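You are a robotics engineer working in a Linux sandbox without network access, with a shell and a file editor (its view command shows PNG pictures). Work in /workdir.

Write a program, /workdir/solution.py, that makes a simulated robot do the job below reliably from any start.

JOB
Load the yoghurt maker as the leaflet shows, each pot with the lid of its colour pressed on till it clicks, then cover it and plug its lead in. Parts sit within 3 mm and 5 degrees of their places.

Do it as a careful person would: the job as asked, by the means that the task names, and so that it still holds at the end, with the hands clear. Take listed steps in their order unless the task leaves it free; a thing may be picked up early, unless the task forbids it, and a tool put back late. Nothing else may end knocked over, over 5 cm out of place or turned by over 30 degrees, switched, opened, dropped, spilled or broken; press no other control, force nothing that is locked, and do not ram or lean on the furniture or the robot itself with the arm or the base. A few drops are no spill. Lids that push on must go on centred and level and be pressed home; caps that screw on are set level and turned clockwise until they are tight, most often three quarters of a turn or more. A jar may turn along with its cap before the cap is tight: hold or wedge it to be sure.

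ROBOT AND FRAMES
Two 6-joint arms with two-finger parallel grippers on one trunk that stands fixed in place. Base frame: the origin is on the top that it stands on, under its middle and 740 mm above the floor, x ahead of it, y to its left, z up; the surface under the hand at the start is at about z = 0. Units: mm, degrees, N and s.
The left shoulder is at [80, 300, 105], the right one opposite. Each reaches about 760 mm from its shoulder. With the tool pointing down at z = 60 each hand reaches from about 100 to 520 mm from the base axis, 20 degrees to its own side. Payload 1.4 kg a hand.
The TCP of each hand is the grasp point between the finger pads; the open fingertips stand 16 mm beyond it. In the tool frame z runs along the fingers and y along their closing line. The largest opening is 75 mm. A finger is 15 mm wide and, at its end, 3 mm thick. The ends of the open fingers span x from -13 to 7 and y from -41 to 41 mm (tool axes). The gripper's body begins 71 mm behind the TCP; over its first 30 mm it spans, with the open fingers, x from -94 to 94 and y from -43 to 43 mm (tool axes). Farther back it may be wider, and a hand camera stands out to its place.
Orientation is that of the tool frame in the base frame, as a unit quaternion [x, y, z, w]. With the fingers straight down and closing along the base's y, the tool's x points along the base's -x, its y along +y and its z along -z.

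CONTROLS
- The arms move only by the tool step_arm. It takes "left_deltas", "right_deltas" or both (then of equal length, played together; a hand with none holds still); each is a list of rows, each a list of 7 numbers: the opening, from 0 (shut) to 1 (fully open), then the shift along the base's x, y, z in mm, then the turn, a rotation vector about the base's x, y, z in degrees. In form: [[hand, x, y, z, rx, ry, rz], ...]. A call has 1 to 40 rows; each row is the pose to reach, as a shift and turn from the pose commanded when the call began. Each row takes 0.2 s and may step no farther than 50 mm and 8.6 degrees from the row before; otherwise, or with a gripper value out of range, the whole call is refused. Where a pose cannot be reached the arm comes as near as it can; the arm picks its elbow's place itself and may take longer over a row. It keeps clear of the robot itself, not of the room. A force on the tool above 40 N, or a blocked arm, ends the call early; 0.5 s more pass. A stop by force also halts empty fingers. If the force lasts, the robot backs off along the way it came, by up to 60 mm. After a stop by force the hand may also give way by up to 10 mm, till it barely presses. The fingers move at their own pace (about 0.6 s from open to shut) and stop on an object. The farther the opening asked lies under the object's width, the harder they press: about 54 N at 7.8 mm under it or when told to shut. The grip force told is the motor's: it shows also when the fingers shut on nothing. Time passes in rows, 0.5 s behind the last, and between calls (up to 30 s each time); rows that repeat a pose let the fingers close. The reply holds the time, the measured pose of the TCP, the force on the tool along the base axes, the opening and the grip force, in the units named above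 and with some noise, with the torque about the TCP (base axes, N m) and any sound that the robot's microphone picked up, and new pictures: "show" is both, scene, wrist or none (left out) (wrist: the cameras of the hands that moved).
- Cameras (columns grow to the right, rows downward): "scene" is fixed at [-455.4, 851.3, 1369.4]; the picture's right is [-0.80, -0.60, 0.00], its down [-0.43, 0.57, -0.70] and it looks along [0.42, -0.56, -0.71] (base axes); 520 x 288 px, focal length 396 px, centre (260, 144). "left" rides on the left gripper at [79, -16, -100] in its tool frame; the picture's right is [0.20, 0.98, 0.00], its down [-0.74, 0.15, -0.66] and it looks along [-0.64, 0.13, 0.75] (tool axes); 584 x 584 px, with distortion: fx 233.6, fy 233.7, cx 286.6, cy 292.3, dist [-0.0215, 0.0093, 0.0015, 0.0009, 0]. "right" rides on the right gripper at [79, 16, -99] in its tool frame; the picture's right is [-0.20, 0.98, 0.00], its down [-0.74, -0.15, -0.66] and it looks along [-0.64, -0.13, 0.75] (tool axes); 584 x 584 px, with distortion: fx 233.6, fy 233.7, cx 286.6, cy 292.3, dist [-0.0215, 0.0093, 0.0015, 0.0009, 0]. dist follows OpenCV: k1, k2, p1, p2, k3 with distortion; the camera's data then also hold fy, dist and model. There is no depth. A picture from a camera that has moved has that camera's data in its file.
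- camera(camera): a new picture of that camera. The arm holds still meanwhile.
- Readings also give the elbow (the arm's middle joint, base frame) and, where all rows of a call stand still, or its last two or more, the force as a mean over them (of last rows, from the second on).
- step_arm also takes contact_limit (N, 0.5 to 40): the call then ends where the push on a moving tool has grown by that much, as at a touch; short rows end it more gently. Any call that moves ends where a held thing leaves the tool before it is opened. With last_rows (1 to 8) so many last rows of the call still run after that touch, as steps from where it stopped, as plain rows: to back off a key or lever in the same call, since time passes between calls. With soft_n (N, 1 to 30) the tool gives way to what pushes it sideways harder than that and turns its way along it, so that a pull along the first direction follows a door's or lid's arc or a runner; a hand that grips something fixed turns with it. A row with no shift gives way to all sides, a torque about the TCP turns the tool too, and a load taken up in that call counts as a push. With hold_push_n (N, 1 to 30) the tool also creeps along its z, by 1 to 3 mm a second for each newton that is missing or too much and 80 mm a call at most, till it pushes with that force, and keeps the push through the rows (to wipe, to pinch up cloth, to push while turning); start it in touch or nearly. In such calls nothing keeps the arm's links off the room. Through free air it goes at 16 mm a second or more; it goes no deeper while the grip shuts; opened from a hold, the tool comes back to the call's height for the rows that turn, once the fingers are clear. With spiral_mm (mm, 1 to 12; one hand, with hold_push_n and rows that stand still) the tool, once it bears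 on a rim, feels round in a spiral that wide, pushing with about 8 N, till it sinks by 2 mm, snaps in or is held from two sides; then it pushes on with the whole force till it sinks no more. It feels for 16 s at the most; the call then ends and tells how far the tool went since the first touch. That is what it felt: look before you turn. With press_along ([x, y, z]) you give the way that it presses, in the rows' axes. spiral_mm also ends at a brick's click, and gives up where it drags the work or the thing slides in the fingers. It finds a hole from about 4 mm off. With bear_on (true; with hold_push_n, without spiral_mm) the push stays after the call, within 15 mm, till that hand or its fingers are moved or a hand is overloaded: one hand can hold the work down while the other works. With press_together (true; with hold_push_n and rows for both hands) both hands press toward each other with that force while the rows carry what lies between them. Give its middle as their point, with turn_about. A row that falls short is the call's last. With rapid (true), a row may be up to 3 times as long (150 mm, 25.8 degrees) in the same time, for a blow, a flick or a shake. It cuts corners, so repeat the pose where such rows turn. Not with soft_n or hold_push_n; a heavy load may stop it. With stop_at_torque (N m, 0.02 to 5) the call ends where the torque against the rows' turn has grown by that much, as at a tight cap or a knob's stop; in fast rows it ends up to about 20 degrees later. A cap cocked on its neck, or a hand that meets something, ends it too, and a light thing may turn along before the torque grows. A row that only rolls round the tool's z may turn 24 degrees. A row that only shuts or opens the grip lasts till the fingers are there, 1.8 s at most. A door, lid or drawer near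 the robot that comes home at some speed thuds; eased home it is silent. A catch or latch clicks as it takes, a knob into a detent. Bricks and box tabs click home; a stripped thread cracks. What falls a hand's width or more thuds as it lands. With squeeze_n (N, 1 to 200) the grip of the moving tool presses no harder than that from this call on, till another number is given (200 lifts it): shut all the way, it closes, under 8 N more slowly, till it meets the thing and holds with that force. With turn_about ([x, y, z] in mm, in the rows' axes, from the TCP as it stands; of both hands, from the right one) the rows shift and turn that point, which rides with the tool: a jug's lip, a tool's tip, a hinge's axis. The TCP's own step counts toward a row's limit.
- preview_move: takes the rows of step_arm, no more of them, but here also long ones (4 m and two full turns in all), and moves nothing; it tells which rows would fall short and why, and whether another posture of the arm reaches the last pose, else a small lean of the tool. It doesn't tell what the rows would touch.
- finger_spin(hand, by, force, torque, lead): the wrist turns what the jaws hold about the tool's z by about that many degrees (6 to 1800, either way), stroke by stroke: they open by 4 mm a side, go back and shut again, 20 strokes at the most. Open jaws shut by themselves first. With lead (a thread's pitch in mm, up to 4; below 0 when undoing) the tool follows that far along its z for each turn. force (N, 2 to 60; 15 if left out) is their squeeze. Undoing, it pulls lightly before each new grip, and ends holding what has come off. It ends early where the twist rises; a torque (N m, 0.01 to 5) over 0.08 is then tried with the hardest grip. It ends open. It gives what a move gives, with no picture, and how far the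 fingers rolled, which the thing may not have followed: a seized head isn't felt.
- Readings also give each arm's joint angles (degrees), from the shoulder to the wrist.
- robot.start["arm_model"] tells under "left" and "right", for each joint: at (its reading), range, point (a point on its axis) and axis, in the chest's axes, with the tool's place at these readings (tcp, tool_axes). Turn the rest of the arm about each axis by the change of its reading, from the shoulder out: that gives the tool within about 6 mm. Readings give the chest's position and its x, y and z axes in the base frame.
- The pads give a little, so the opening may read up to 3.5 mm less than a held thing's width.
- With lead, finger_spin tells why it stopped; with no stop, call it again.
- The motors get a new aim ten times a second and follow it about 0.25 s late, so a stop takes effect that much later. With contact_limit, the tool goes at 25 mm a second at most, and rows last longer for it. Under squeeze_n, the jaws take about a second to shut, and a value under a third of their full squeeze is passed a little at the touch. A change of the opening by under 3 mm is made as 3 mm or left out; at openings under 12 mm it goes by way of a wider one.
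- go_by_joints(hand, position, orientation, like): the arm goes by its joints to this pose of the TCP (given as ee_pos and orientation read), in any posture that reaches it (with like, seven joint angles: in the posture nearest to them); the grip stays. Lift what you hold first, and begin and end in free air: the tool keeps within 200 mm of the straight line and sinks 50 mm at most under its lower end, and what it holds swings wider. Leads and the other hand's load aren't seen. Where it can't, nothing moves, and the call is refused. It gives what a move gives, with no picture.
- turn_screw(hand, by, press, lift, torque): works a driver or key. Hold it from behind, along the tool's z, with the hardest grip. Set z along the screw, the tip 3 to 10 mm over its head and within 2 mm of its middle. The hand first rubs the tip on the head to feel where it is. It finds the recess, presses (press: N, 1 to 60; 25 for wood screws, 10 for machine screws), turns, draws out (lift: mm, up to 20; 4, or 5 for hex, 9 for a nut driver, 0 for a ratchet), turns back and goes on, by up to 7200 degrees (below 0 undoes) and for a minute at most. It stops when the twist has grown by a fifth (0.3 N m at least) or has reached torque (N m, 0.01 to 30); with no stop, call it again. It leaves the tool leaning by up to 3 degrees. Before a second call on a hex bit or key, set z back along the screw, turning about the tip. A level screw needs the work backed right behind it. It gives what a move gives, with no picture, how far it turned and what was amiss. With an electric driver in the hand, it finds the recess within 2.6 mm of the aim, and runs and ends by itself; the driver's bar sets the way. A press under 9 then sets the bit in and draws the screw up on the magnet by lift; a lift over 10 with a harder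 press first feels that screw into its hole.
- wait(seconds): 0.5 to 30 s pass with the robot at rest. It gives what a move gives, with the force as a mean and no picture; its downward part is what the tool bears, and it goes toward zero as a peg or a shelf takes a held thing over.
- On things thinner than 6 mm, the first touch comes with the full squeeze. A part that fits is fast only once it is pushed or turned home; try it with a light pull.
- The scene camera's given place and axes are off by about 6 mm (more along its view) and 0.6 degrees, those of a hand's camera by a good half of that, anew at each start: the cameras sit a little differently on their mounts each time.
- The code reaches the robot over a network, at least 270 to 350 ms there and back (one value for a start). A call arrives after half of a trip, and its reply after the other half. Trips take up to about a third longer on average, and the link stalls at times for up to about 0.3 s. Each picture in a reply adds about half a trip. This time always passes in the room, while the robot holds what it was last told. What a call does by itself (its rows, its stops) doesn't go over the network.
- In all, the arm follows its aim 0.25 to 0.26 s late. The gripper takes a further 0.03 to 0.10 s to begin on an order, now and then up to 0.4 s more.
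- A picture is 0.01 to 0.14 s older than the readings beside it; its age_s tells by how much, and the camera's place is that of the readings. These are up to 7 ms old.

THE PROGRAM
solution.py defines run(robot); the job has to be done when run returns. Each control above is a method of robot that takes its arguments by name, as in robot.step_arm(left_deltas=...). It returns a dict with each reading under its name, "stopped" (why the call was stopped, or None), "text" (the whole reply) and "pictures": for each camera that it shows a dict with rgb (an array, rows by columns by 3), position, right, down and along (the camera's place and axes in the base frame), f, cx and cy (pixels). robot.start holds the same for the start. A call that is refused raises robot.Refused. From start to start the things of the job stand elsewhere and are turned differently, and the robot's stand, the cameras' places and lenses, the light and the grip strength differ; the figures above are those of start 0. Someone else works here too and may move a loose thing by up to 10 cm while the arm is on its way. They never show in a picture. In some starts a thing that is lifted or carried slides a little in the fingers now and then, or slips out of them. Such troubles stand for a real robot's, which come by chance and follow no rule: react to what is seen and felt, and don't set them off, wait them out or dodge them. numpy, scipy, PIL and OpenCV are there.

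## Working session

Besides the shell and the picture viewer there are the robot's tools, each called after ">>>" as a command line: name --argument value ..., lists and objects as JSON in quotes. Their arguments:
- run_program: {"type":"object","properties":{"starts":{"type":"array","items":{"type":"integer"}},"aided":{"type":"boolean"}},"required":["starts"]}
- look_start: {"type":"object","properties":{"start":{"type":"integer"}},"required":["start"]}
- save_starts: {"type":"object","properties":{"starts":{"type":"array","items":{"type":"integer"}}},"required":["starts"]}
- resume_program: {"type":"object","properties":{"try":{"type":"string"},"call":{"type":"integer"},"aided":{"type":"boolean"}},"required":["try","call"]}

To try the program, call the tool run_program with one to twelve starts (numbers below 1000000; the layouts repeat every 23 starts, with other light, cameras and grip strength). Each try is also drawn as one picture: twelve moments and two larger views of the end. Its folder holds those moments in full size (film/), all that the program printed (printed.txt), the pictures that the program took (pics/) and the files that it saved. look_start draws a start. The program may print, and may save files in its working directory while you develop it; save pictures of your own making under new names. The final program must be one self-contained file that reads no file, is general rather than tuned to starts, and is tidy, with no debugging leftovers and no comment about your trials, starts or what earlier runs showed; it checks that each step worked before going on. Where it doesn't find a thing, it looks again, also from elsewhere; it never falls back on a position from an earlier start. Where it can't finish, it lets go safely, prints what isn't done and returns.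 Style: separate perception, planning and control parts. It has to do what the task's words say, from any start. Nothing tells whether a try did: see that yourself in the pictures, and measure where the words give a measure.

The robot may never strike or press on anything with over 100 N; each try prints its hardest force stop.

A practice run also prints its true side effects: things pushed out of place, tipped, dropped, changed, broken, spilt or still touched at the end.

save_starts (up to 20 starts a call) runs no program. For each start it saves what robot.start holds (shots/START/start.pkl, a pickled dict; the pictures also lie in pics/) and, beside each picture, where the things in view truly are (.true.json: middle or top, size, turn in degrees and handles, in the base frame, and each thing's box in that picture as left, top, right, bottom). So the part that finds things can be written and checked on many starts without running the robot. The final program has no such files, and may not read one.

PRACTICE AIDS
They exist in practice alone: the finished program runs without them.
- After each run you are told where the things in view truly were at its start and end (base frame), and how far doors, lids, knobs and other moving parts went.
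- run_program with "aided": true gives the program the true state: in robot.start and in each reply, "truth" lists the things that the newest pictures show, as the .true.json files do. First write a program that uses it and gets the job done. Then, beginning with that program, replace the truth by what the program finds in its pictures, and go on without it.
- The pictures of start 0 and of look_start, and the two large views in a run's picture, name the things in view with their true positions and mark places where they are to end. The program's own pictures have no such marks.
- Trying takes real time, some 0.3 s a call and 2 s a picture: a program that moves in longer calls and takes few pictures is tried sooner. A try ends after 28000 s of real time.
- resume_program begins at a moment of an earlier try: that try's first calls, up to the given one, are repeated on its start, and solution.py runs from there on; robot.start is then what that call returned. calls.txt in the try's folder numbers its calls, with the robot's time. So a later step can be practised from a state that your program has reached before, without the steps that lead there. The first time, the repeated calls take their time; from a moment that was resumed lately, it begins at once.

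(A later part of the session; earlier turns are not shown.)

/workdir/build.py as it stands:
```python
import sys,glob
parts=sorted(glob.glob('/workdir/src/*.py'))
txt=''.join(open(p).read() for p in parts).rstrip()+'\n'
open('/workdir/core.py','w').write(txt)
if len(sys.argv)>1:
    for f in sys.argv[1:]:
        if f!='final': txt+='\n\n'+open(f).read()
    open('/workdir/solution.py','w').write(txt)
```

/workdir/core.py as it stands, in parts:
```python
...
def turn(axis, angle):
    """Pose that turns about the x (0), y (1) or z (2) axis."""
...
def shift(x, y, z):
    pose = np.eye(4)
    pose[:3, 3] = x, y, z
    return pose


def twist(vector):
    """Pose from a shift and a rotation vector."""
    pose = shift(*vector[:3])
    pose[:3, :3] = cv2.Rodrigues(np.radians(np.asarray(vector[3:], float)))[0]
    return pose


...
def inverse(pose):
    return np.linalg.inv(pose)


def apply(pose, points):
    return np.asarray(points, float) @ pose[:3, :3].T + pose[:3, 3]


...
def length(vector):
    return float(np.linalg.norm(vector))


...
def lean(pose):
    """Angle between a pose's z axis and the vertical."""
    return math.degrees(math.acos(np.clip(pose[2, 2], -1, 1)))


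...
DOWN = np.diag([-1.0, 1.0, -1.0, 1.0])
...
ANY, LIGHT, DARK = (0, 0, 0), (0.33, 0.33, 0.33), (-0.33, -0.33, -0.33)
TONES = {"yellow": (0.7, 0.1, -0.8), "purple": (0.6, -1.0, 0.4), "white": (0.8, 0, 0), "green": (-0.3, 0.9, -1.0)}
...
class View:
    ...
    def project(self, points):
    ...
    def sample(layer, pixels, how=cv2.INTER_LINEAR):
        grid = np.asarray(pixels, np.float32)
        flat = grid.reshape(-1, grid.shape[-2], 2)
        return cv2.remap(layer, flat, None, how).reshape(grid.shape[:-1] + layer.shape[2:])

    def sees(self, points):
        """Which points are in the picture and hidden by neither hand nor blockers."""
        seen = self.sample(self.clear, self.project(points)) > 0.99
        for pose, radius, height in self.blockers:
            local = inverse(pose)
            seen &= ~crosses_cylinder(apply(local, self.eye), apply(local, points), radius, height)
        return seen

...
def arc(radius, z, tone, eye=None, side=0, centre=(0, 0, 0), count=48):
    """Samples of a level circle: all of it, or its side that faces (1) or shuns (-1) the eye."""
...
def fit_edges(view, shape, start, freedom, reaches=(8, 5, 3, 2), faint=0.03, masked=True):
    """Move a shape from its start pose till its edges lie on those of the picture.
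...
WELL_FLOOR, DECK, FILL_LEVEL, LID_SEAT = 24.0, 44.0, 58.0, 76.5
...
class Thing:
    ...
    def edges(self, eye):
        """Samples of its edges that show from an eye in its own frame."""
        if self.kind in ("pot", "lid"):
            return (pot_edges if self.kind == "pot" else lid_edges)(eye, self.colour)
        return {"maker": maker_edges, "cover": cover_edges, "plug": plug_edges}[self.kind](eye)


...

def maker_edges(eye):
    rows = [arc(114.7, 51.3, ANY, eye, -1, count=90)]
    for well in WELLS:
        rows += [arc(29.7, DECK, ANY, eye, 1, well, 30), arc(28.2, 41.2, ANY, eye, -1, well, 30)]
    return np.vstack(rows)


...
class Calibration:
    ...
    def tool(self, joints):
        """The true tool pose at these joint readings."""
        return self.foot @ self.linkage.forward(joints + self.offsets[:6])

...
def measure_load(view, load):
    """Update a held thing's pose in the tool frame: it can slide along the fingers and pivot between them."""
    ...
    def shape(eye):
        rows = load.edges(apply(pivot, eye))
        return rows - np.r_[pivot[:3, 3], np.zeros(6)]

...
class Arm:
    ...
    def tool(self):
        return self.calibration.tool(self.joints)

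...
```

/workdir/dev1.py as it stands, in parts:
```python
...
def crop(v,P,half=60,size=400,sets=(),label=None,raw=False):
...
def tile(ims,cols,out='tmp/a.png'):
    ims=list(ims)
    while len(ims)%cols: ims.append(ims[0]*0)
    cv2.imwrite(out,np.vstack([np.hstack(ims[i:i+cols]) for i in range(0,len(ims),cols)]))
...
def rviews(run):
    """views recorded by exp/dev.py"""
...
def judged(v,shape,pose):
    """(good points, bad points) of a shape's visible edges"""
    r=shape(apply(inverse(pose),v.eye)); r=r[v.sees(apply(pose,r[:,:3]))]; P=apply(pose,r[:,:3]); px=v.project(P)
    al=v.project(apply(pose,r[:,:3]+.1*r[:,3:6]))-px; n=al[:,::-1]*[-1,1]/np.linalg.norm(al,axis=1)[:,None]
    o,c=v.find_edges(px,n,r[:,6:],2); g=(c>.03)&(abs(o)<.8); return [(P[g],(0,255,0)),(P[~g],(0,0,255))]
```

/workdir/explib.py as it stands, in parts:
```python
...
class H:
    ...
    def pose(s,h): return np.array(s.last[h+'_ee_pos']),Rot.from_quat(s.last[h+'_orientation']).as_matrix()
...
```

View /workdir/runs/023_start0/film.png

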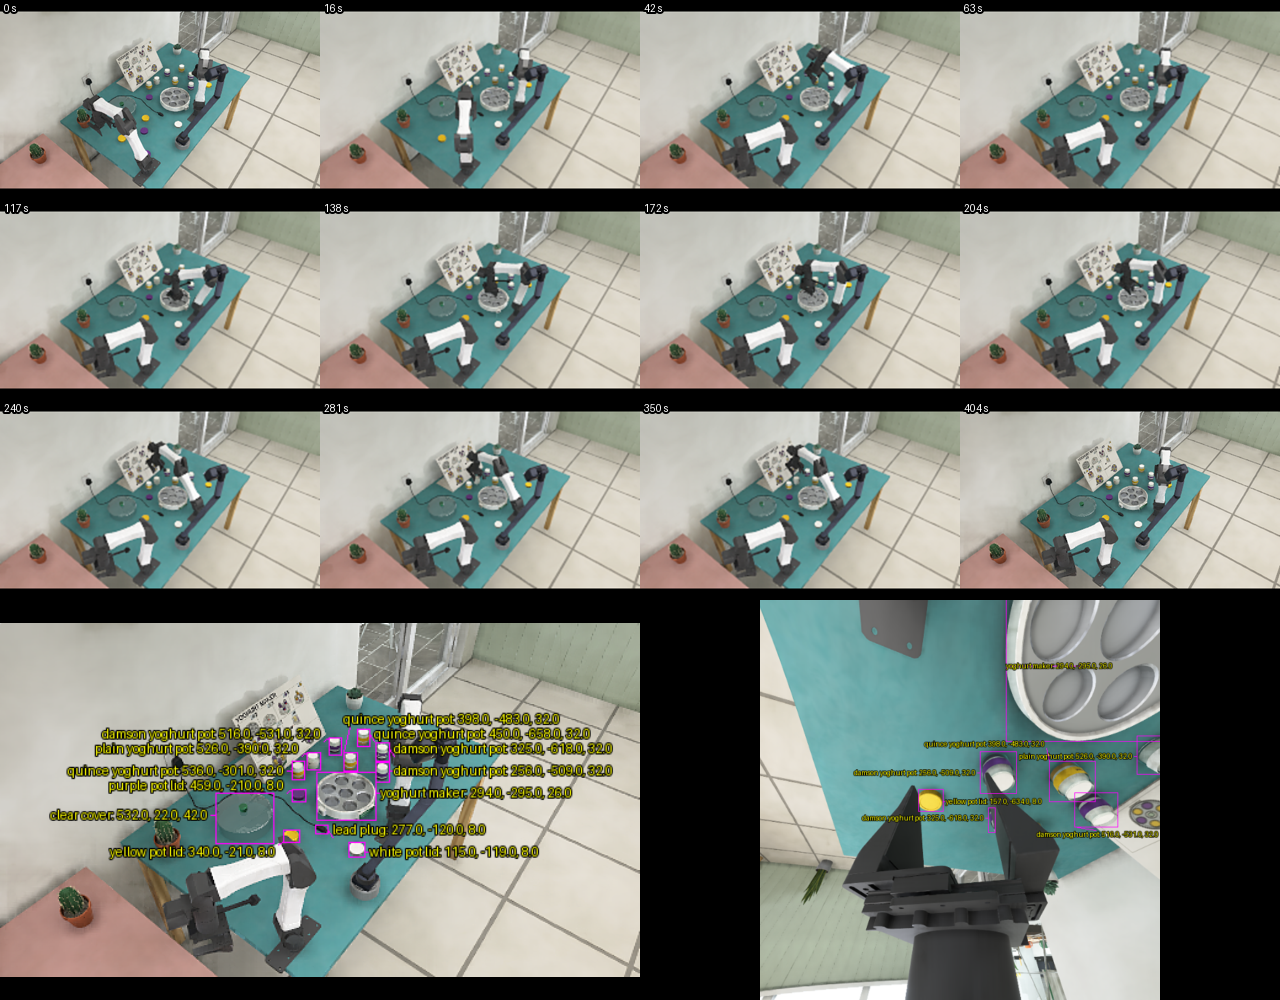

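```bash
cd /workdir && grep -h " load " runs/023*/trace.txt | cut -c1-150 | awk 'NR<=60'; cat > tmp/x5.py <<'E'
from dev1 import *
ims=[]
for run,ns in (('023_start0',(128,135,164)),('023_start12',(161,202,431)),('023_start7',None),('022',(27,28))):
    V=rviews(run)
    for n in ns or [n for n,v in V.items() if 'pick_up' in v.bys or v.load][:2]:
        v=V[n]; L=v.load; P=v.tool@L.pose
        ims.append(crop(v,apply(P,[0,0,35]),75,400,judged(v,L.edges,P),label=f'{run} {n} {apply(inverse(L.pose),[0,0,9])}'))
tile(ims,5)
E
./py tmp/x5.py
```

```text
128 267s  load [ 4.6 -0.5 29.8] pitch 13.22 lean 1.96 [ 518.5 -388.3   73.4] 0.53/30 0.72/39 w 53.2 (array([ 524., -389.,   62.]), 1)
135 277s  load [ 4.7 -0.6 29.7] pitch 13.22 lean 1.14 [ 515.2 -387.6   42.8] 0.76/42 0.76/42 w 53.2 (array([ 521., -389.,   32.]), 0)
164 318s  load [ 3.9 -0.4 31.9] pitch 14.05 lean 0.79 [ 519.8 -387.9   71.1] 0.53/30 0.65/36 w 52.8 (array([ 526., -390.,   60.]), 0)
170 329s  load [ 4.1 -0.6 31.7] pitch 13.85 lean 0.07 [ 515.2 -388.5   37.1] 0.64/35 0.65/36 w 52.8 (array([ 521., -389.,   25.]), 1)
201 373s  load [ 4.1 -0.5 30.4] pitch 13.01 lean 2.05 [ 519.6 -389.5   72.2] 0.49/28 0.73/40 w 53.2 (array([ 525., -390.,   61.]), 1)
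205 380s  load [ 4.2 -0.7 30.3] pitch 13.01 lean 0.78 [ 517.1 -388.3   39.2] 0.75/41 0.76/42 w 53.2 (array([ 523., -389.,   27.]), 1)
159 327s  load [ 0.5  0.  39.1] pitch 15.37 lean 2.5 [505.3  58.   62.1] 0.53/31 0.55/32 w 52.9 (array([511.,  64.,  57.]), 3)
161 333s  load [ 7.5  0.4 31.9] pitch 14.1 lean 1.44 [363.5 266.7 124.2] 0.57/33 0.81/44 w 52.9 (array([380., 268., 116.]), 1)
167 345s  load [ 8.9  0.6 30. ] pitch 13.29 lean 0.6 [483.5  67.8  37.4] 0.79/42 0.79/48 w 52.9 (array([501.,  69.,  25.]), 2)
200 392s  load [-2.5  0.  38.5] pitch 14.16 lean 3.71 [506.6  55.4  64.4] 0.53/31 0.58/33 w 52.9 (array([513.,  62.,  60.]), 4)
202 398s  load [ 4.6  0.3 30.8] pitch 12.93 lean 1.24 [364.6 265.5 124. ] 0.49/29 0.87/47 w 52.9 (array([381., 267., 116.]), 0)
208 410s  load [ 6.1  0.5 28.9] pitch 12.29 lean 1.69 [486.   65.7  38.3] 0.79/41 0.80/47 w 52.9 (array([504.,  67.,  26.]), 0)
238 453s  load [ 0.2  0.  39.8] pitch 20.18 lean 0.53 [492.7  62.1  59.6] 0.47/28 0.55/32 w 52.9 (array([505.,  65.,  58.]), 0)
240 458s  load [ 0.2  0.  39.8] pitch 20.18 lean 1.39 [367.4 265.7 116.3] 0.47/28 0.53/30 w 52.9 (array([380., 267., 116.]), 1)
242 462s  load [-0.3 -0.1 40. ] pitch 20.78 lean 1.99 [367.9 266.1  65. ] 0.63/38 0.68/41 w 52.9 (array([381., 267.,  65.]), 1)
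245 466s  load [-0.3 -0.2 40. ] pitch 20.94 lean 0.13 [372.1 265.6  55.1] 0.65/39 0.65/39 w 52.9 (array([384., 267.,  55.]), 1)
275 514s  load [-0.1 -0.2 36.7] pitch 34.39 lean 0.16 [ 393.9 -179.8   62.2] 0.19/11 0.86/48 w 53.0 (array([ 406., -175.,   59.]), 1)
277 521s  load [-0.  -0.3 36.6] pitch 34.33 lean 1.11 [295.3 266.4 114.6] 0.73/41 0.73/41 w 53.0 (array([306., 267., 114.]), 1)
279 525s  load [ 3.8 -0.1 32.5] pitch 29.76 lean 3.01 [292.5 266.4  67.8] 0.66/37 0.83/44 w 53.0 (array([305., 267.,  64.]), 2)
281 528s  load [ 4.2  0.1 32.1] pitch 29.35 lean 0.68 [301.6 264.7  56. ] 0.74/39 0.75/42 w 53.0 (array([315., 266.,  51.]), 5)
312 578s  load [ 0.  -0.2 38.5] pitch 0.37 lean 0.19 [162.4 255.5  58.5] 0.84/47 0.84/47 w 53.0 (array([176., 256.,  58.]), 1)
315 583s  load [-0.  -0.3 38.5] pitch 0.37 lean 0.28 [346.1 219.9 118.5] 0.82/46 0.82/46 w 53.0 (array([359., 222., 119.]), 1)
317 587s  load [-0.2 -0.3 39. ] pitch 0.46 lean 0.42 [402.4 202.6  69. ] 0.79/44 0.87/46 w 53.0 (array([415., 205.,  70.]), 0)
320 591s  load [-0.3 -0.3 39.2] pitch 0.47 lean 0.42 [407.7 202.1  54.6] 0.89/50 0.89/50 w 53.0 (array([420., 203.,  56.]), 0)
353 639s  load [ 0.7 -0.2 38.7] pitch 15.41 lean 0.88 [378.6  62.2  58.6] 0.71/40 0.71/40 w 53.0 (array([391.,  64.,  57.]), 1)
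355 645s  load [ 0.4 -0.3 39.1] pitch 15.64 lean 1.51 [401.6 327.7 116.9] 0.93/52 0.93/52 w 53.0 (array([414., 329., 117.]), 1)
357 649s  load [ 0.4 -0.4 39.2] pitch 15.5 lean 1.26 [403.1 326.7  65.1] 0.91/51 0.91/51 w 53.0 (array([416., 329.,  65.]), 1)
363 657s  load [ 0.3 -0.4 39.2] pitch 15.47 lean 0.14 [407.8 326.8  54.3] 0.86/48 0.86/48 w 53.0 (array([419., 328.,  54.]), 1)
394 706s  load [ 0.3 -0.1 38.5] pitch 15.34 lean 1.19 [225.9  42.1  59.3] 0.96/54 0.96/54 w 53.0 (array([238.,  44.,  58.]), 1)
396 713s  load [ 0.2 -0.2 38.6] pitch 15.49 lean 1.33 [330.9 326.9 118.2] 1.00/56 1.00/56 w 53.0 (array([343., 328., 118.]), 1)
398 717s  load [ 0.2 -0.3 38.6] pitch 15.54 lean 1.38 [330.5 326.8  65.3] 0.88/49 0.88/49 w 53.0 (array([343., 328.,  65.]), 1)
401 721s  load [ 0.1 -0.3 38.6] pitch 15.46 lean 0.13 [336.2 327.5  53.5] 0.80/45 0.80/45 w 53.0 (array([348., 328.,  54.]), 1)
429 766s  load [ 0.6 -0.2 38.2] pitch 15.34 lean 0.93 [ 74.8 134.6  60.8] 0.93/52 0.93/52 w 53.0 (array([ 86., 137.,  59.]), 1)
431 774s  load [ 5.4  0.2 30.1] pitch 11.43 lean 3.11 [329.7 205.  126.2] 0.62/35 0.87/45 w 53.0 (array([344., 206., 119.]), 0)
437 788s  load [ 6.1  0.4 29. ] pitch 11.08 lean 2.98 [ 71.5 138.4  41.8] 0.86/44 0.84/43 w 53.0 (array([ 85., 138.,  32.]), 1)
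465 829s  load [ 0.4 -0.2 38. ] pitch 14.62 lean 0.17 [ 74.8 134.7  61.7] 0.96/54 0.96/54 w 53.0 (array([ 86., 137.,  60.]), 0)
467 837s  load [ 5.3  0.2 29.8] pitch 10.87 lean 3.08 [331.2 203.  125.3] 0.62/35 0.85/44 w 53.0 (array([345., 204., 118.]), 0)
473 852s  load [ 6.   0.5 28.5] pitch 10.4 lean 3.49 [ 71.9 139.2  42.7] 0.88/45 0.88/45 w 53.0 (array([ 85., 139.,  32.]), 0)
500 892s  load [ 0.8 -0.2 37.6] pitch 15.31 lean 0.96 [ 74.9 134.9  60.6] 0.95/53 0.95/53 w 52.9 (array([ 86., 137.,  59.]), 1)
502 900s  load [ 5.9  0.2 29.4] pitch 11.7 lean 2.85 [331.1 203.3 125.8] 0.62/35 0.82/42 w 52.9 (array([346., 205., 118.]), 0)
506 911s  load [ 0.9 -0.2 37.6] pitch 15.46 lean 1.47 [ 74.9 137.9  32.8] 0.82/42 0.98/55 w 52.9 (array([ 85., 140.,  31.]), 1)
45 138s  load [-0.6 -0.2 38.7] pitch 25.72 lean 0.76 [ 304.9 -162.8   65.7] 0.57/35 0.56/34 w 53.1 (array([ 316., -159.,   61.]), 0)
47 144s  load [-0.9 -0.2 39. ] pitch 26.01 lean 1.49 [376.2 171.9 115.7] 0.56/34 0.64/39 w 53.1 (array([385., 175., 115.]), 0)
49 148s  load [-1.  -0.1 38.9] pitch 26.08 lean 1.2 [378.2 171.9  66.6] 0.67/41 0.66/40 w 53.1 (array([386., 175.,  65.]), 0)
51 151s  load [-1.1 -0.1 38.9] pitch 26.21 lean 0.29 [383.4 170.8  58.2] 0.62/38 0.66/41 w 53.1 (array([391., 174.,  57.]), 1)
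80 195s  load [ 0.1 -0.2 39.5] pitch 14.73 lean 0.4 [185.5  -4.7  58.1] 1.00/57 1.00/57 w 53.1 (array([195.,  -1.,  56.]), 0)
82 202s  load [ 1.3 -0.3 42.3] pitch 14.45 lean 0.24 [364.3 242.4 114.8] 0.90/53 0.90/53 w 52.6 (array([372., 246., 115.]), 0)
84 210s  load [ 2.  -0.2 41.3] pitch 13.78 lean 0.36 [361.3 241.8  66.8] 0.73/43 0.80/47 w 52.6 (array([369., 245.,  66.]), 1)
86 212s  load [ 1.4 -0.3 42.3] pitch 14.06 lean 0.14 [365.3 240.1  58.7] 0.78/46 0.75/44 w 52.6 (array([373., 245.,  59.]), 0)
116 261s  load [-0.1 -0.2 38.8] pitch 14.65 lean 0.41 [176.1 210.1  58.7] 0.77/44 0.77/44 w 53.1 (array([183., 212.,  59.]), 0)
118 268s  load [-0.3 -0.3 39. ] pitch 14.55 lean 0.31 [330.3 121.9 116.5] 0.81/46 0.81/46 w 53.1 (array([338., 125., 116.]), 1)
120 272s  load [-0.2 -0.3 38.9] pitch 14.49 lean 0.57 [331.1 121.6  63.5] 0.96/54 0.96/54 w 53.1 (array([339., 125.,  62.]), 1)
123 276s  load [-0.1 -0.4 38.8] pitch 14.49 lean 0.46 [334.1 119.8  56.9] 0.95/53 0.95/53 w 53.1 (array([342., 123.,  56.]), 1)
```

View /workdir/tmp/a.png

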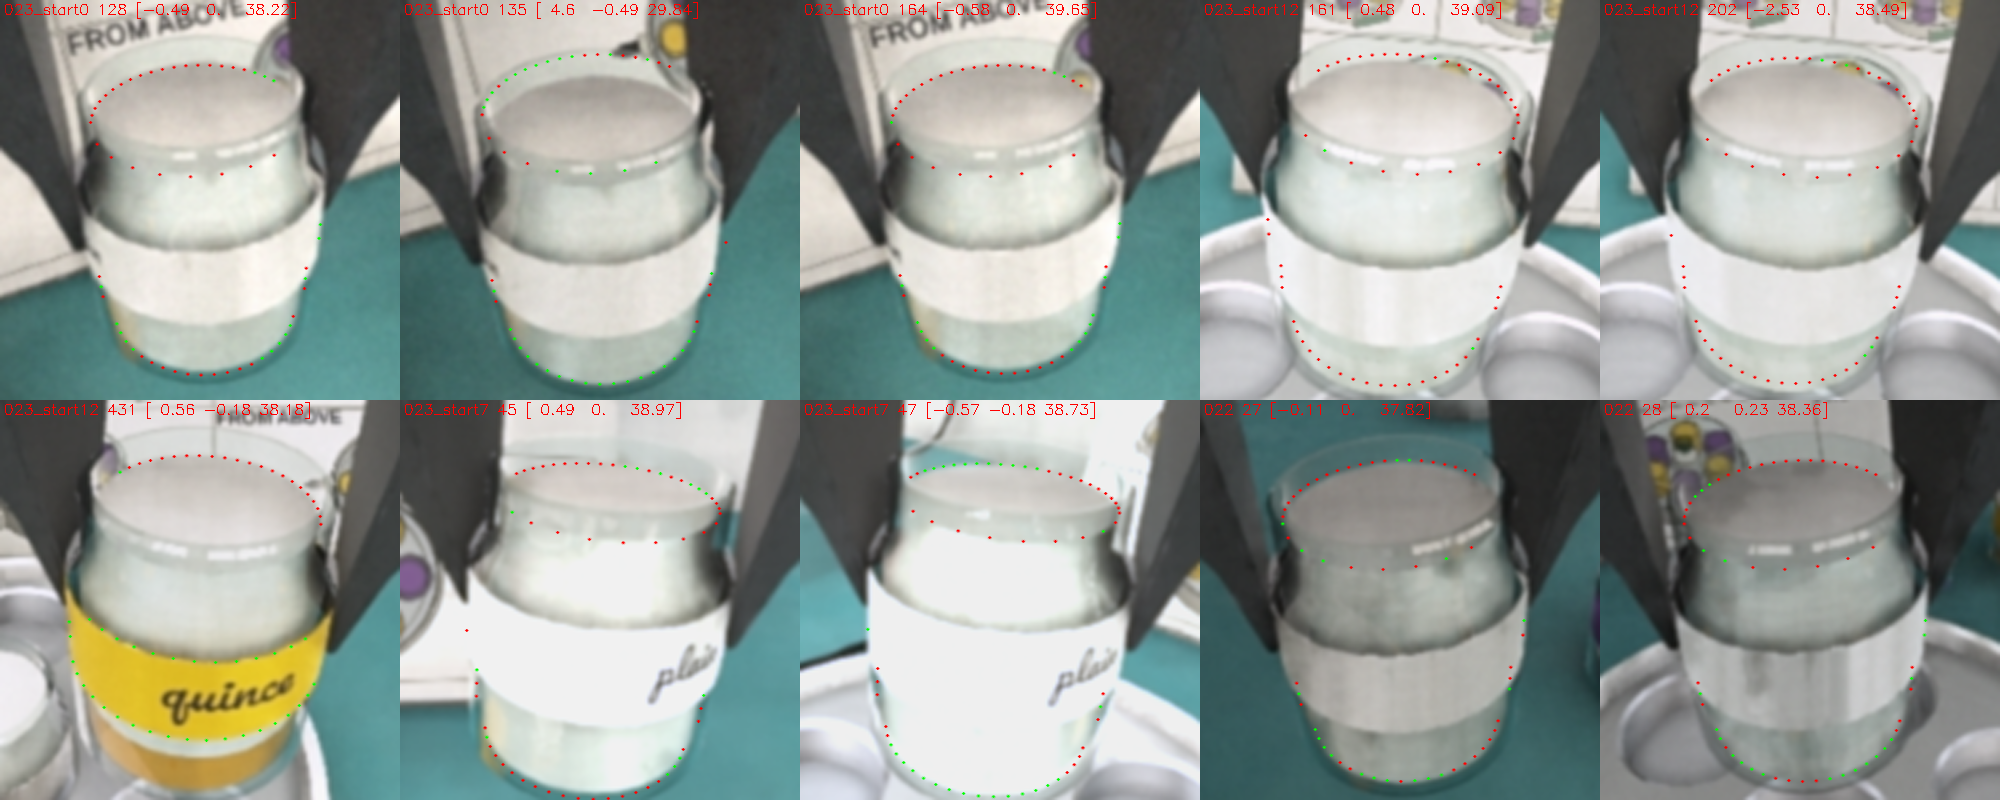

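```bash
cd /workdir && cat > tmp/x6.py <<'E'
from dev1 import *
E={'discfar':lambda e:arc(21.5,58,ANY,e,-1),'rimnear':lambda e:arc(21.8,64,ANY,e,1),'labtop':lambda e:arc(27.3,44.1,ANY,e,1),'labbot':lambda e:arc(27.3,23.8,ANY,e,1),'foot':lambda e:arc(23.1,2.5,ANY,e,1)}
rows=[]
for run,ns in (('023_start0',(128,164)),('023_start12',(159,161,240,245,431,275)),('023_start7',(45,49,51,118)),('022',(27,28,31,130))):
    V=rviews(run)
    for n in ns:
        v=V[n]; L=v.load; P=v.tool@L.pose
        def shape(e): return np.vstack([arc(21.5,58,(2,-2,0),e,-1),arc(27.3,44.1,(-.8,0,0) if L.colour=='white' else -np.array(TONES[L.colour]),e,1),arc(27.3,23.8,(2,-1.6,0) if L.colour=='white' else TONES[L.colour],e,1)])
        f=fit_edges(v,shape,P,[1.5,.3,1.5,0,1,0],(4,3,2,2),faint=.02); P=f.pose
        print(run,n,L.colour,f'{f.share:.2f}',apply(inverse(P)@v.tool,[0,0,9]),round(v.level),end=' | ')
        strip=[]
        for k,sh in E.items():
            r=sh(apply(inverse(P),v.eye)); r=r[v.sees(apply(P,r[:,:3]))]; W=apply(P,r[:,:3]); px=v.project(W)
            al=v.project(apply(P,r[:,:3]+.1*r[:,3:6]))-px; nn=al[:,::-1]*[-1,1]/np.linalg.norm(al,axis=1)[:,None]
            pr=v.sample(v.image,px[:,None]+nn[:,None]*np.arange(-8,8.1,.25)[:,None],cv2.INTER_CUBIC)
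            d=np.median(pr[:,28]-pr[:,36],0); print(k,np.round(d).astype(int),end=' ')
            m=np.median(pr,0); g=m.mean(1,keepdims=True); m=np.clip(g+(m-g)*4,0,255)
            strip.append(cv2.resize(m[None].astype(np.uint8)[...,::-1].copy(),(260,40),interpolation=cv2.INTER_NEAREST)); strip[-1][::3,130]=(0,0,255); strip[-1][:,:2]=0
        rows.append(np.hstack(strip)); print()
tile(rows,1)
E
./py tmp/x6.py
```

```text
023_start0 128 white 0.89 [-0.9   0.26 37.71] 156 | discfar [-29 -31 -30] rimnear [20 15 15] labtop [-66 -60 -61] labbot [42 38 41] foot [78 55 52] 
023_start0 164 white 0.85 [-1.67  0.18 39.65] 155 | discfar [-27 -28 -26] rimnear [17 12 13] labtop [-68 -63 -64] labbot [36 30 35] foot [75 54 50] 
023_start12 159 white 0.85 [ 1.64 -0.18 40.37] 152 | discfar [-19 -23 -22] rimnear [13 10 10] labtop [-67 -62 -67] labbot [35 28 34] foot [63 44 41] 
023_start12 161 white 0.89 [ 1.63 -0.16 40.33] 171 | discfar [ -7 -11 -12] rimnear [15 10 13] labtop [-66 -63 -70] labbot [29 22 28] foot [34 34 31] 
023_start12 240 white 0.95 [-0.57 -0.08 40.43] 161 | discfar [-20 -23 -23] rimnear [13  9 10] labtop [-61 -57 -65] labbot [28 26 30] foot [41 38 38] 
023_start12 245 white 0.80 [-0.92 -0.21 40.82] 163 | discfar [ 6  8 14] rimnear [11  8  8] labtop [-56 -50 -53] labbot [36 31 31] foot [49 46 44] 
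023_start12 431 yellow 0.96 [ 0.36 -0.27 38.44] 174 | discfar [-20 -23 -25] rimnear [12  9  9] labtop [-59 -45  27] labbot [ 11  -9 -84] foot [ 23   4 -25] 
023_start12 275 purple 0.11 [ 0.18 -0.04 41.81] 159 | discfar [-4 -4 -4] rimnear [7 6 8] labtop [0 0 0] labbot [-3 -3 -4] foot [ 2 -2 -1] 
023_start7 45 white 0.93 [-0.53 -0.06 38.97] 176 | discfar [ 5 -1 -1] rimnear [6 2 3] labtop [-44 -45 -53] labbot [26 23 27] foot [80 59 63] 
023_start7 49 white 0.89 [-0.67 -0.24 39.03] 183 | discfar [50 25 23] rimnear [4 1 0] labtop [-32 -35 -47] labbot [13 10 11] foot [48 47 47] 
023_start7 51 white 0.89 [-0.4  -0.08 38.88] 177 | discfar [43 20 18] rimnear [ 2 -1  0] labtop [-35 -38 -48] labbot [33 33 38] foot [38 37 35] 
023_start7 118 purple 0.85 [-0.25 -0.26 38.96] 164 | discfar [6 4 5] rimnear [12 10 11] labtop [17 40  1] labbot [ -70 -100  -63] foot [-19 -32 -26] 
022 27 white 1.00 [-0.12  0.24 38.51] 119 | discfar [41 23 21] rimnear [8 5 6] labtop [-62 -60 -60] labbot [42 38 37] foot [58 45 42] 
022 28 white 0.86 [-0.16  0.29 38.59] 113 | discfar [-14 -16 -16] rimnear [7 4 6] labtop [-71 -70 -73] labbot [31 30 31] foot [28 28 27] 
022 31 white 0.88 [-0.22  0.31 38.72] 110 | discfar [13 12 12] rimnear [4 1 1] labtop [-54 -51 -53] labbot [34 31 32] foot [26 25 24] 
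022 130 purple 1.00 [-1.28  0.21 36.47] 117 | discfar [30 16 15] rimnear [7 5 5] labtop [20 33  9] labbot [-42 -61 -33] foot [ -7 -29 -23] 
```

View /workdir/tmp/a.png

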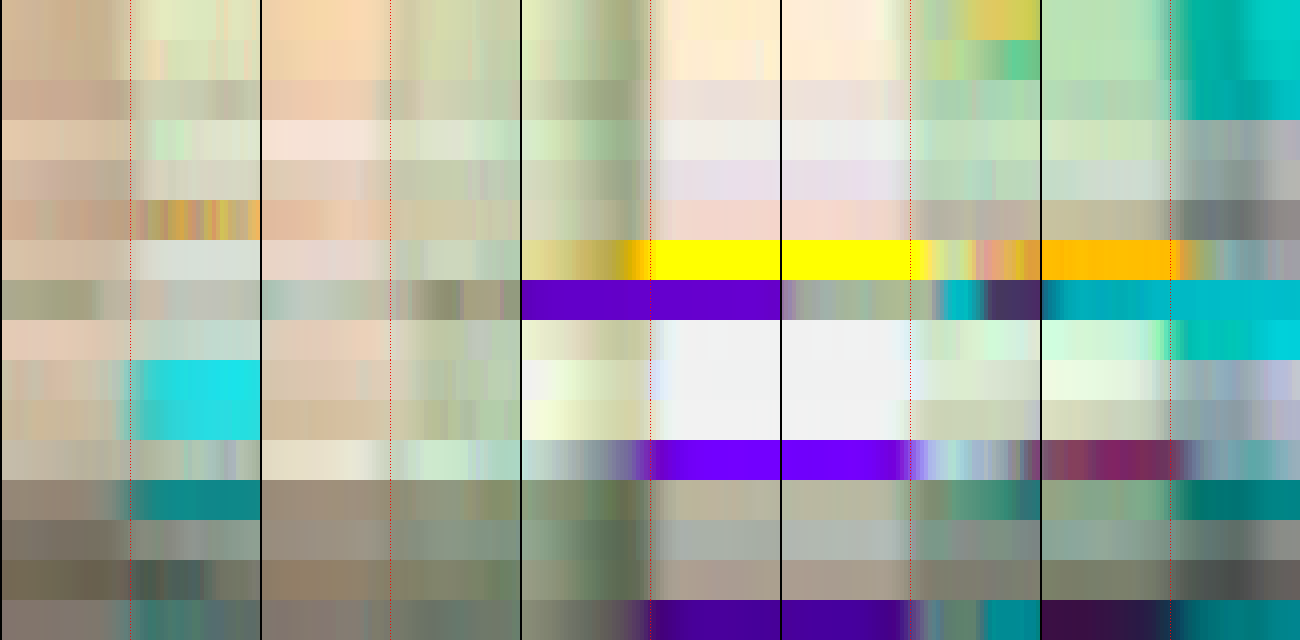

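```bash
cd /workdir && python3 - <<'E'
p='src/40_shapes.py'; s=open(p).read()
s=s.replace('''def maker_edges(eye):''','''def held_pot_edges(eye, colour):
    """In the hand's shadow the yoghurt may be darker than what lies behind it, but any label shows well."""
    tone = np.array(TONES[colour])
    return np.vstack([arc(21.5, FILL_LEVEL, ANY, eye, -1, count=32), arc(27.3, 44.1, -tone, eye, 1),
                      arc(27.3, 23.8, tone, eye, 1), arc(23.1, 2.5, ANY, eye, 1, count=16)])


def maker_edges(eye):''')
open(p,'w').write(s)
p='src/55_scene.py'; s=open(p).read()
s=s.replace('''        rows = load.edges(apply(pivot, eye))
''','''        eye = apply(pivot, eye)
        rows = held_pot_edges(eye, load.colour) if load.kind == "pot" else load.edges(eye)
''')
open(p,'w').write(s)
E
cat > tmp/x7.py <<'E'
from dev1 import *
import core,copy
F=[]; fe=core.fit_edges
def fe2(*a,**k):
    f=fe(*a,**k); F.append(f); return f
core.fit_edges=fe2
rng=np.random.default_rng(0)
for run in ('023_start0','023_start12','023_start7','022'):
    V=rviews(run); prev=None; out=[]
    for n,v in V.items():
        if not v.load or v.load.kind!='pot': prev=None; continue
        if prev is not None: v.load.pose=prev
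        measure_load(v,v.load); prev=v.load.pose.copy(); G=inverse(prev); g=apply(G,[0,0,9]); s=f'{F[-2].share:.2f},{F[-1].share:.2f}'
        bad=0
        for k in range(6):
            L=copy.deepcopy(v.load); L.pose=inverse(twist([rng.normal()*3,0,rng.normal()*4,0,0,0])@shift(0,0,39)@turn(1,rng.normal()*3)@shift(0,0,-39)@G); measure_load(v,L)
            bad+=length(L.pose[:3,3]-prev[:3,3])>1.2
        out.append(f'{n}{v.load.colour[0]} {g[0]:.1f},{g[2]:.1f} p{lean(G@DOWN):.1f} {s}'+(f' BAD{bad}' if bad else ''))
    print(run,' | '.join(out))
E
./py tmp/x7.py; tail -22 runs/023_start7/trace.txt | cut -c1-250 | head -12; head -12 runs/023_start4/trace.txt | cut -c1-900; grep -B6 -A6 "TROUBLE face" runs/023_start12/trace.txt | cut -c1-200
```

```text
023_start0 128w -1.0,37.8 p14.7 0.98,0.98 | 135w -1.1,37.9 p14.7 0.98,0.98 | 164w -1.7,39.7 p15.2 0.98,0.98 | 170w -1.7,39.7 p15.3 0.98,0.98 | 201w -1.7,38.5 p14.5 0.98,0.98 | 205w -1.7,38.5 p14.5 0.98,0.98
023_start12 159w 2.1,39.8 p15.6 0.91,0.93 | 161w 2.1,39.9 p15.6 0.98,0.98 | 167w 2.1,40.0 p15.7 1.00,1.00 | 200w -0.7,38.8 p14.5 0.92,0.91 BAD1 | 202w -0.8,38.9 p14.5 0.96,0.96 | 208w -0.8,39.0 p14.6 1.00,1.00 | 238w 0.0,39.8 p20.3 0.93,0.93 | 240w -0.1,40.0 p20.4 0.89,0.89 BAD2 | 242w -0.2,40.0 p20.4 0.94,0.94 | 245w -0.3,40.1 p20.5 0.96,0.96 | 275p -0.0,36.8 p34.8 0.34,0.89 BAD3 | 277p -0.1,36.8 p34.7 0.96,0.93 BAD2 | 279p -0.1,36.7 p34.5 0.95,0.95 BAD1 | 281p -0.2,36.8 p34.4 0.89,0.89 BAD1 | 312p 0.1,38.5 p0.7 0.91,0.94 BAD2 | 315p -0.1,38.6 p0.6 0.85,0.83 BAD1 | 317p -0.0,38.5 p0.5 0.85,0.83 BAD2 | 320p 0.1,38.1 p0.3 0.85,0.84 BAD3 | 353p 0.7,38.9 p15.6 0.96,0.96 | 355p 0.6,39.0 p15.9 1.00,0.98 BAD1 | 357p 0.6,39.0 p15.8 0.94,0.94 BAD2 | 363p 0.6,39.0 p15.7 0.92,0.92 BAD1 | 394y 0.5,38.4 p15.6 0.96,1.00 | 396y 0.4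,38.5 p15.8 0.98,0.98 | 398y 0.4,38.5 p15.8 0.92,0.92 | 401y 0.4,38.4 p15.6 0.94,0.94 | 429y 0.8,38.0 p15.6 1.00,1.00 | 431y 0.9,37.9 p15.5 0.98,0.96 | 437y 0.9,38.0 p15.7 0.98,0.96 | 465y 0.6,37.8 p14.9 0.98,0.98 BAD1 | 467y 0.8,37.6 p14.7 0.96,0.96 | 473y 0.8,37.7 p15.0 0.96,0.96 | 500y 1.0,37.5 p15.6 0.98,0.98 | 502y 1.2,37.2 p15.7 1.00,1.00 BAD1 | 506y 1.1,37.5 p15.8 0.96,0.96
023_start7 45w -0.2,38.8 p25.4 0.91,0.91 | 47w -0.4,39.0 p25.6 0.69,0.69 BAD2 | 49w -0.3,38.9 p25.4 0.87,0.87 BAD1 | 51w -0.6,39.0 p25.2 0.98,1.00 | 80p 0.2,39.4 p15.0 0.94,0.96 | 82p 1.5,42.2 p14.7 0.94,0.94 | 84p 1.5,42.2 p14.4 0.85,0.83 BAD5 | 86p 1.5,42.1 p14.1 0.89,0.87 | 116p 0.2,38.6 p14.9 0.91,0.91 | 118p 0.1,38.7 p14.9 0.94,0.94 BAD1 | 120p 0.2,38.6 p14.8 0.98,0.77 BAD3 | 123p 0.1,38.7 p14.8 0.96,0.75 BAD4
022 27w -0.1,38.5 p15.6 1.00,1.00 | 28w -0.2,38.6 p15.7 0.93,0.93 BAD1 | 29w -0.2,38.6 p15.5 0.94,0.96 | 31w -0.1,38.6 p15.6 0.91,0.89 BAD1 | 55p 1.5,37.4 p14.8 0.96,0.96 | 56p 1.6,37.2 p14.8 0.94,0.94 BAD1 | 57p 1.5,37.3 p14.8 0.90,0.82 BAD4 | 61p 1.4,37.4 p14.8 0.92,0.78 BAD5 | 90p 0.6,39.4 p19.4 0.89,0.91 | 91p 0.5,39.5 p19.6 0.94,0.96 | 92p 0.4,39.6 p19.6 0.94,0.96 | 95p 0.5,39.6 p19.6 0.96,0.96 BAD1 | 130p -1.2,36.4 p19.3 0.94,0.96 BAD1 | 131p -0.9,36.2 p19.4 0.94,0.94 BAD1 | 132p -0.9,36.2 p19.4 0.92,0.92 | 135p -0.8,36.2 p19.4 0.94,0.94 BAD1 | 161y 1.0,38.1 p14.8 0.96,0.98 BAD2 | 162y 0.9,38.2 p14.7 0.98,0.98 BAD1 | 163y 1.1,38.1 p14.7 1.00,1.00 | 166y 1.2,38.0 p14.8 0.96,0.98 BAD1 | 191y 0.4,37.2 p15.8 0.98,0.98 BAD1 | 192y 0.2,37.4 p15.7 0.96,0.94 | 193y 0.3,37.3 p15.5 0.94,0.92 BAD1 | 197y 0.2,37.3 p15.6 0.98,0.81 BAD3 | 229y 0.4,37.8 p20.1 0.94,0.94 BAD1 | 230y 0.6,37.6 p20.1 0.98,0.98 | 231y 0.6,37.7 p20.1 0.98,0.98 | 234y 0.5,37.7 p20.1 0.98,0.98
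116 261s  load [-0.1 -0.2 38.8] pitch 14.65 lean 0.41 [176.1 210.1  58.7] 0.77/44 0.77/44 w 53.1 (array([183., 212.,  59.]), 0)
118 268s  load [-0.3 -0.3 39. ] pitch 14.55 lean 0.31 [330.3 121.9 116.5] 0.81/46 0.81/46 w 53.1 (array([338., 125., 116.]), 1)
118 268s  maker True [383.8 169.6   0.3] 45.17 0.67/192 n2 (array([392.3, 170.3,   0. ]), 45.0)
120 272s  drift 0.63
120 272s  load [-0.2 -0.3 38.9] pitch 14.49 lean 0.57 [331.1 121.6  63.5] 0.96/54 0.96/54 w 53.1 (array([339., 125.,  62.]), 1)
120 272s  maker True [384.5 170.6   0.9] 45.57 0.67/160 n2 (array([392.3, 170.3,   0. ]), 45.0)
123 276s  load [-0.1 -0.4 38.8] pitch 14.49 lean 0.46 [334.1 119.8  56.9] 0.95/53 0.95/53 w 53.1 (array([342., 123.,  56.]), 1)
123 276s  maker True [384.6 170.4   1. ] 45.36 0.64/147 n2 (array([392.3, 170.3,   0. ]), 45.0)
131 286s  sink -0.7 off [-0.1 -0.1] F [0.2 0.4 8. ]
135 292s  drift 0.81
135 292s  admit True 0.83/60 [-0.5 -0.4 -0.2] (array([342., 123.,  24.]), 0)
135 292s STEP 5 load_pot ('purple', 6) cpu44
0 0s STEP 0 f () cpu1
24 64s survey [ 348.3 -300.8    0. ] [array([-0.1,  0. , -0. ,  1.4,  0.7,  1.4, -0.8,  1.3,  0.6,  0.1, -0.5]), array([-0.1,  0. ,  0. ,  1.3, -1.5, -1.7,  0.8, -1.3,  0.4,  0.1, -0.3])] pli2.1@321,228 wli2.3@349,72 gco1.1@547,65 wpo0.7@165,-317 ypo1.4@248,-483 yli1.4@136,118 yli2.5@268,-55 pli1.3@162,-33 pli1.4@143,-127 ypo0.8@132,-506 ypo1.0@467,-469 ppo0.3@161,-692 ppo0.5@506,-620 yli1.4@357,-692 ppo0.6@548,-539 dpl0.9@270,-121
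24 64s STEP 1 face_socket () cpu30
24 64s lookout [ 269.6 -120.6    0. ]
26 101s turn 0 [ 270.9 -119.7    0. ] 179.72
26 101s STEP 2 load_pot ('white', 0) cpu32
26 101s plan 1
26 101s lookout [ 164.8 -316.5    0. ]
28 108s plan 1
28 108s lookout [ 438.3 -301.1    0. ]
30 113s plan 1
30 113s lookout [510. 300.   0.]
73 179s  maker True [349.6 256.8   2. ] -153.07 0.79/204 n2 (array([365.6, 260.1,   0. ]), -153.0)
75 182s  maker True [349.4 258.    1.7] -152.64 0.80/203 n2 (array([365.6, 260.1,   0. ]), -153.0)
77 186s  maker True [350.3 257.9   1.3] -152.58 0.82/193 n2 (array([365.6, 260.1,   0. ]), -153.0)
83 194s  sink 0.5 off [-0.3  0.3] F [0.  0.1 0.1]
94 211s  drift 0.55
94 211s  maker True [354.7 256.5   1.9] 167.58 0.78/200 n2 (array([371.2, 258.1,   0. ]), 168.0)
94 211s TROUBLE face_socket the left hand finds no free way
96 214s lookout [213.5 428.5   0. ]
98 224s turn -50 [213.  429.8   0. ] 179.79
100 233s  drift 0.55
100 233s  maker True [354.7 253.1   1.5] 167.87 0.79/198 n2 (array([371.2, 258.1,   0. ]), 168.0)
102 238s  maker True [354.4 253.1   1.2] 167.67 0.77/172 n2 (array([371.2, 258.1,   0. ]), 168.0)
108 246s  sink 0.38 off [-0.6 -0.1] F [ 0.2 -0.1  1.1]
```

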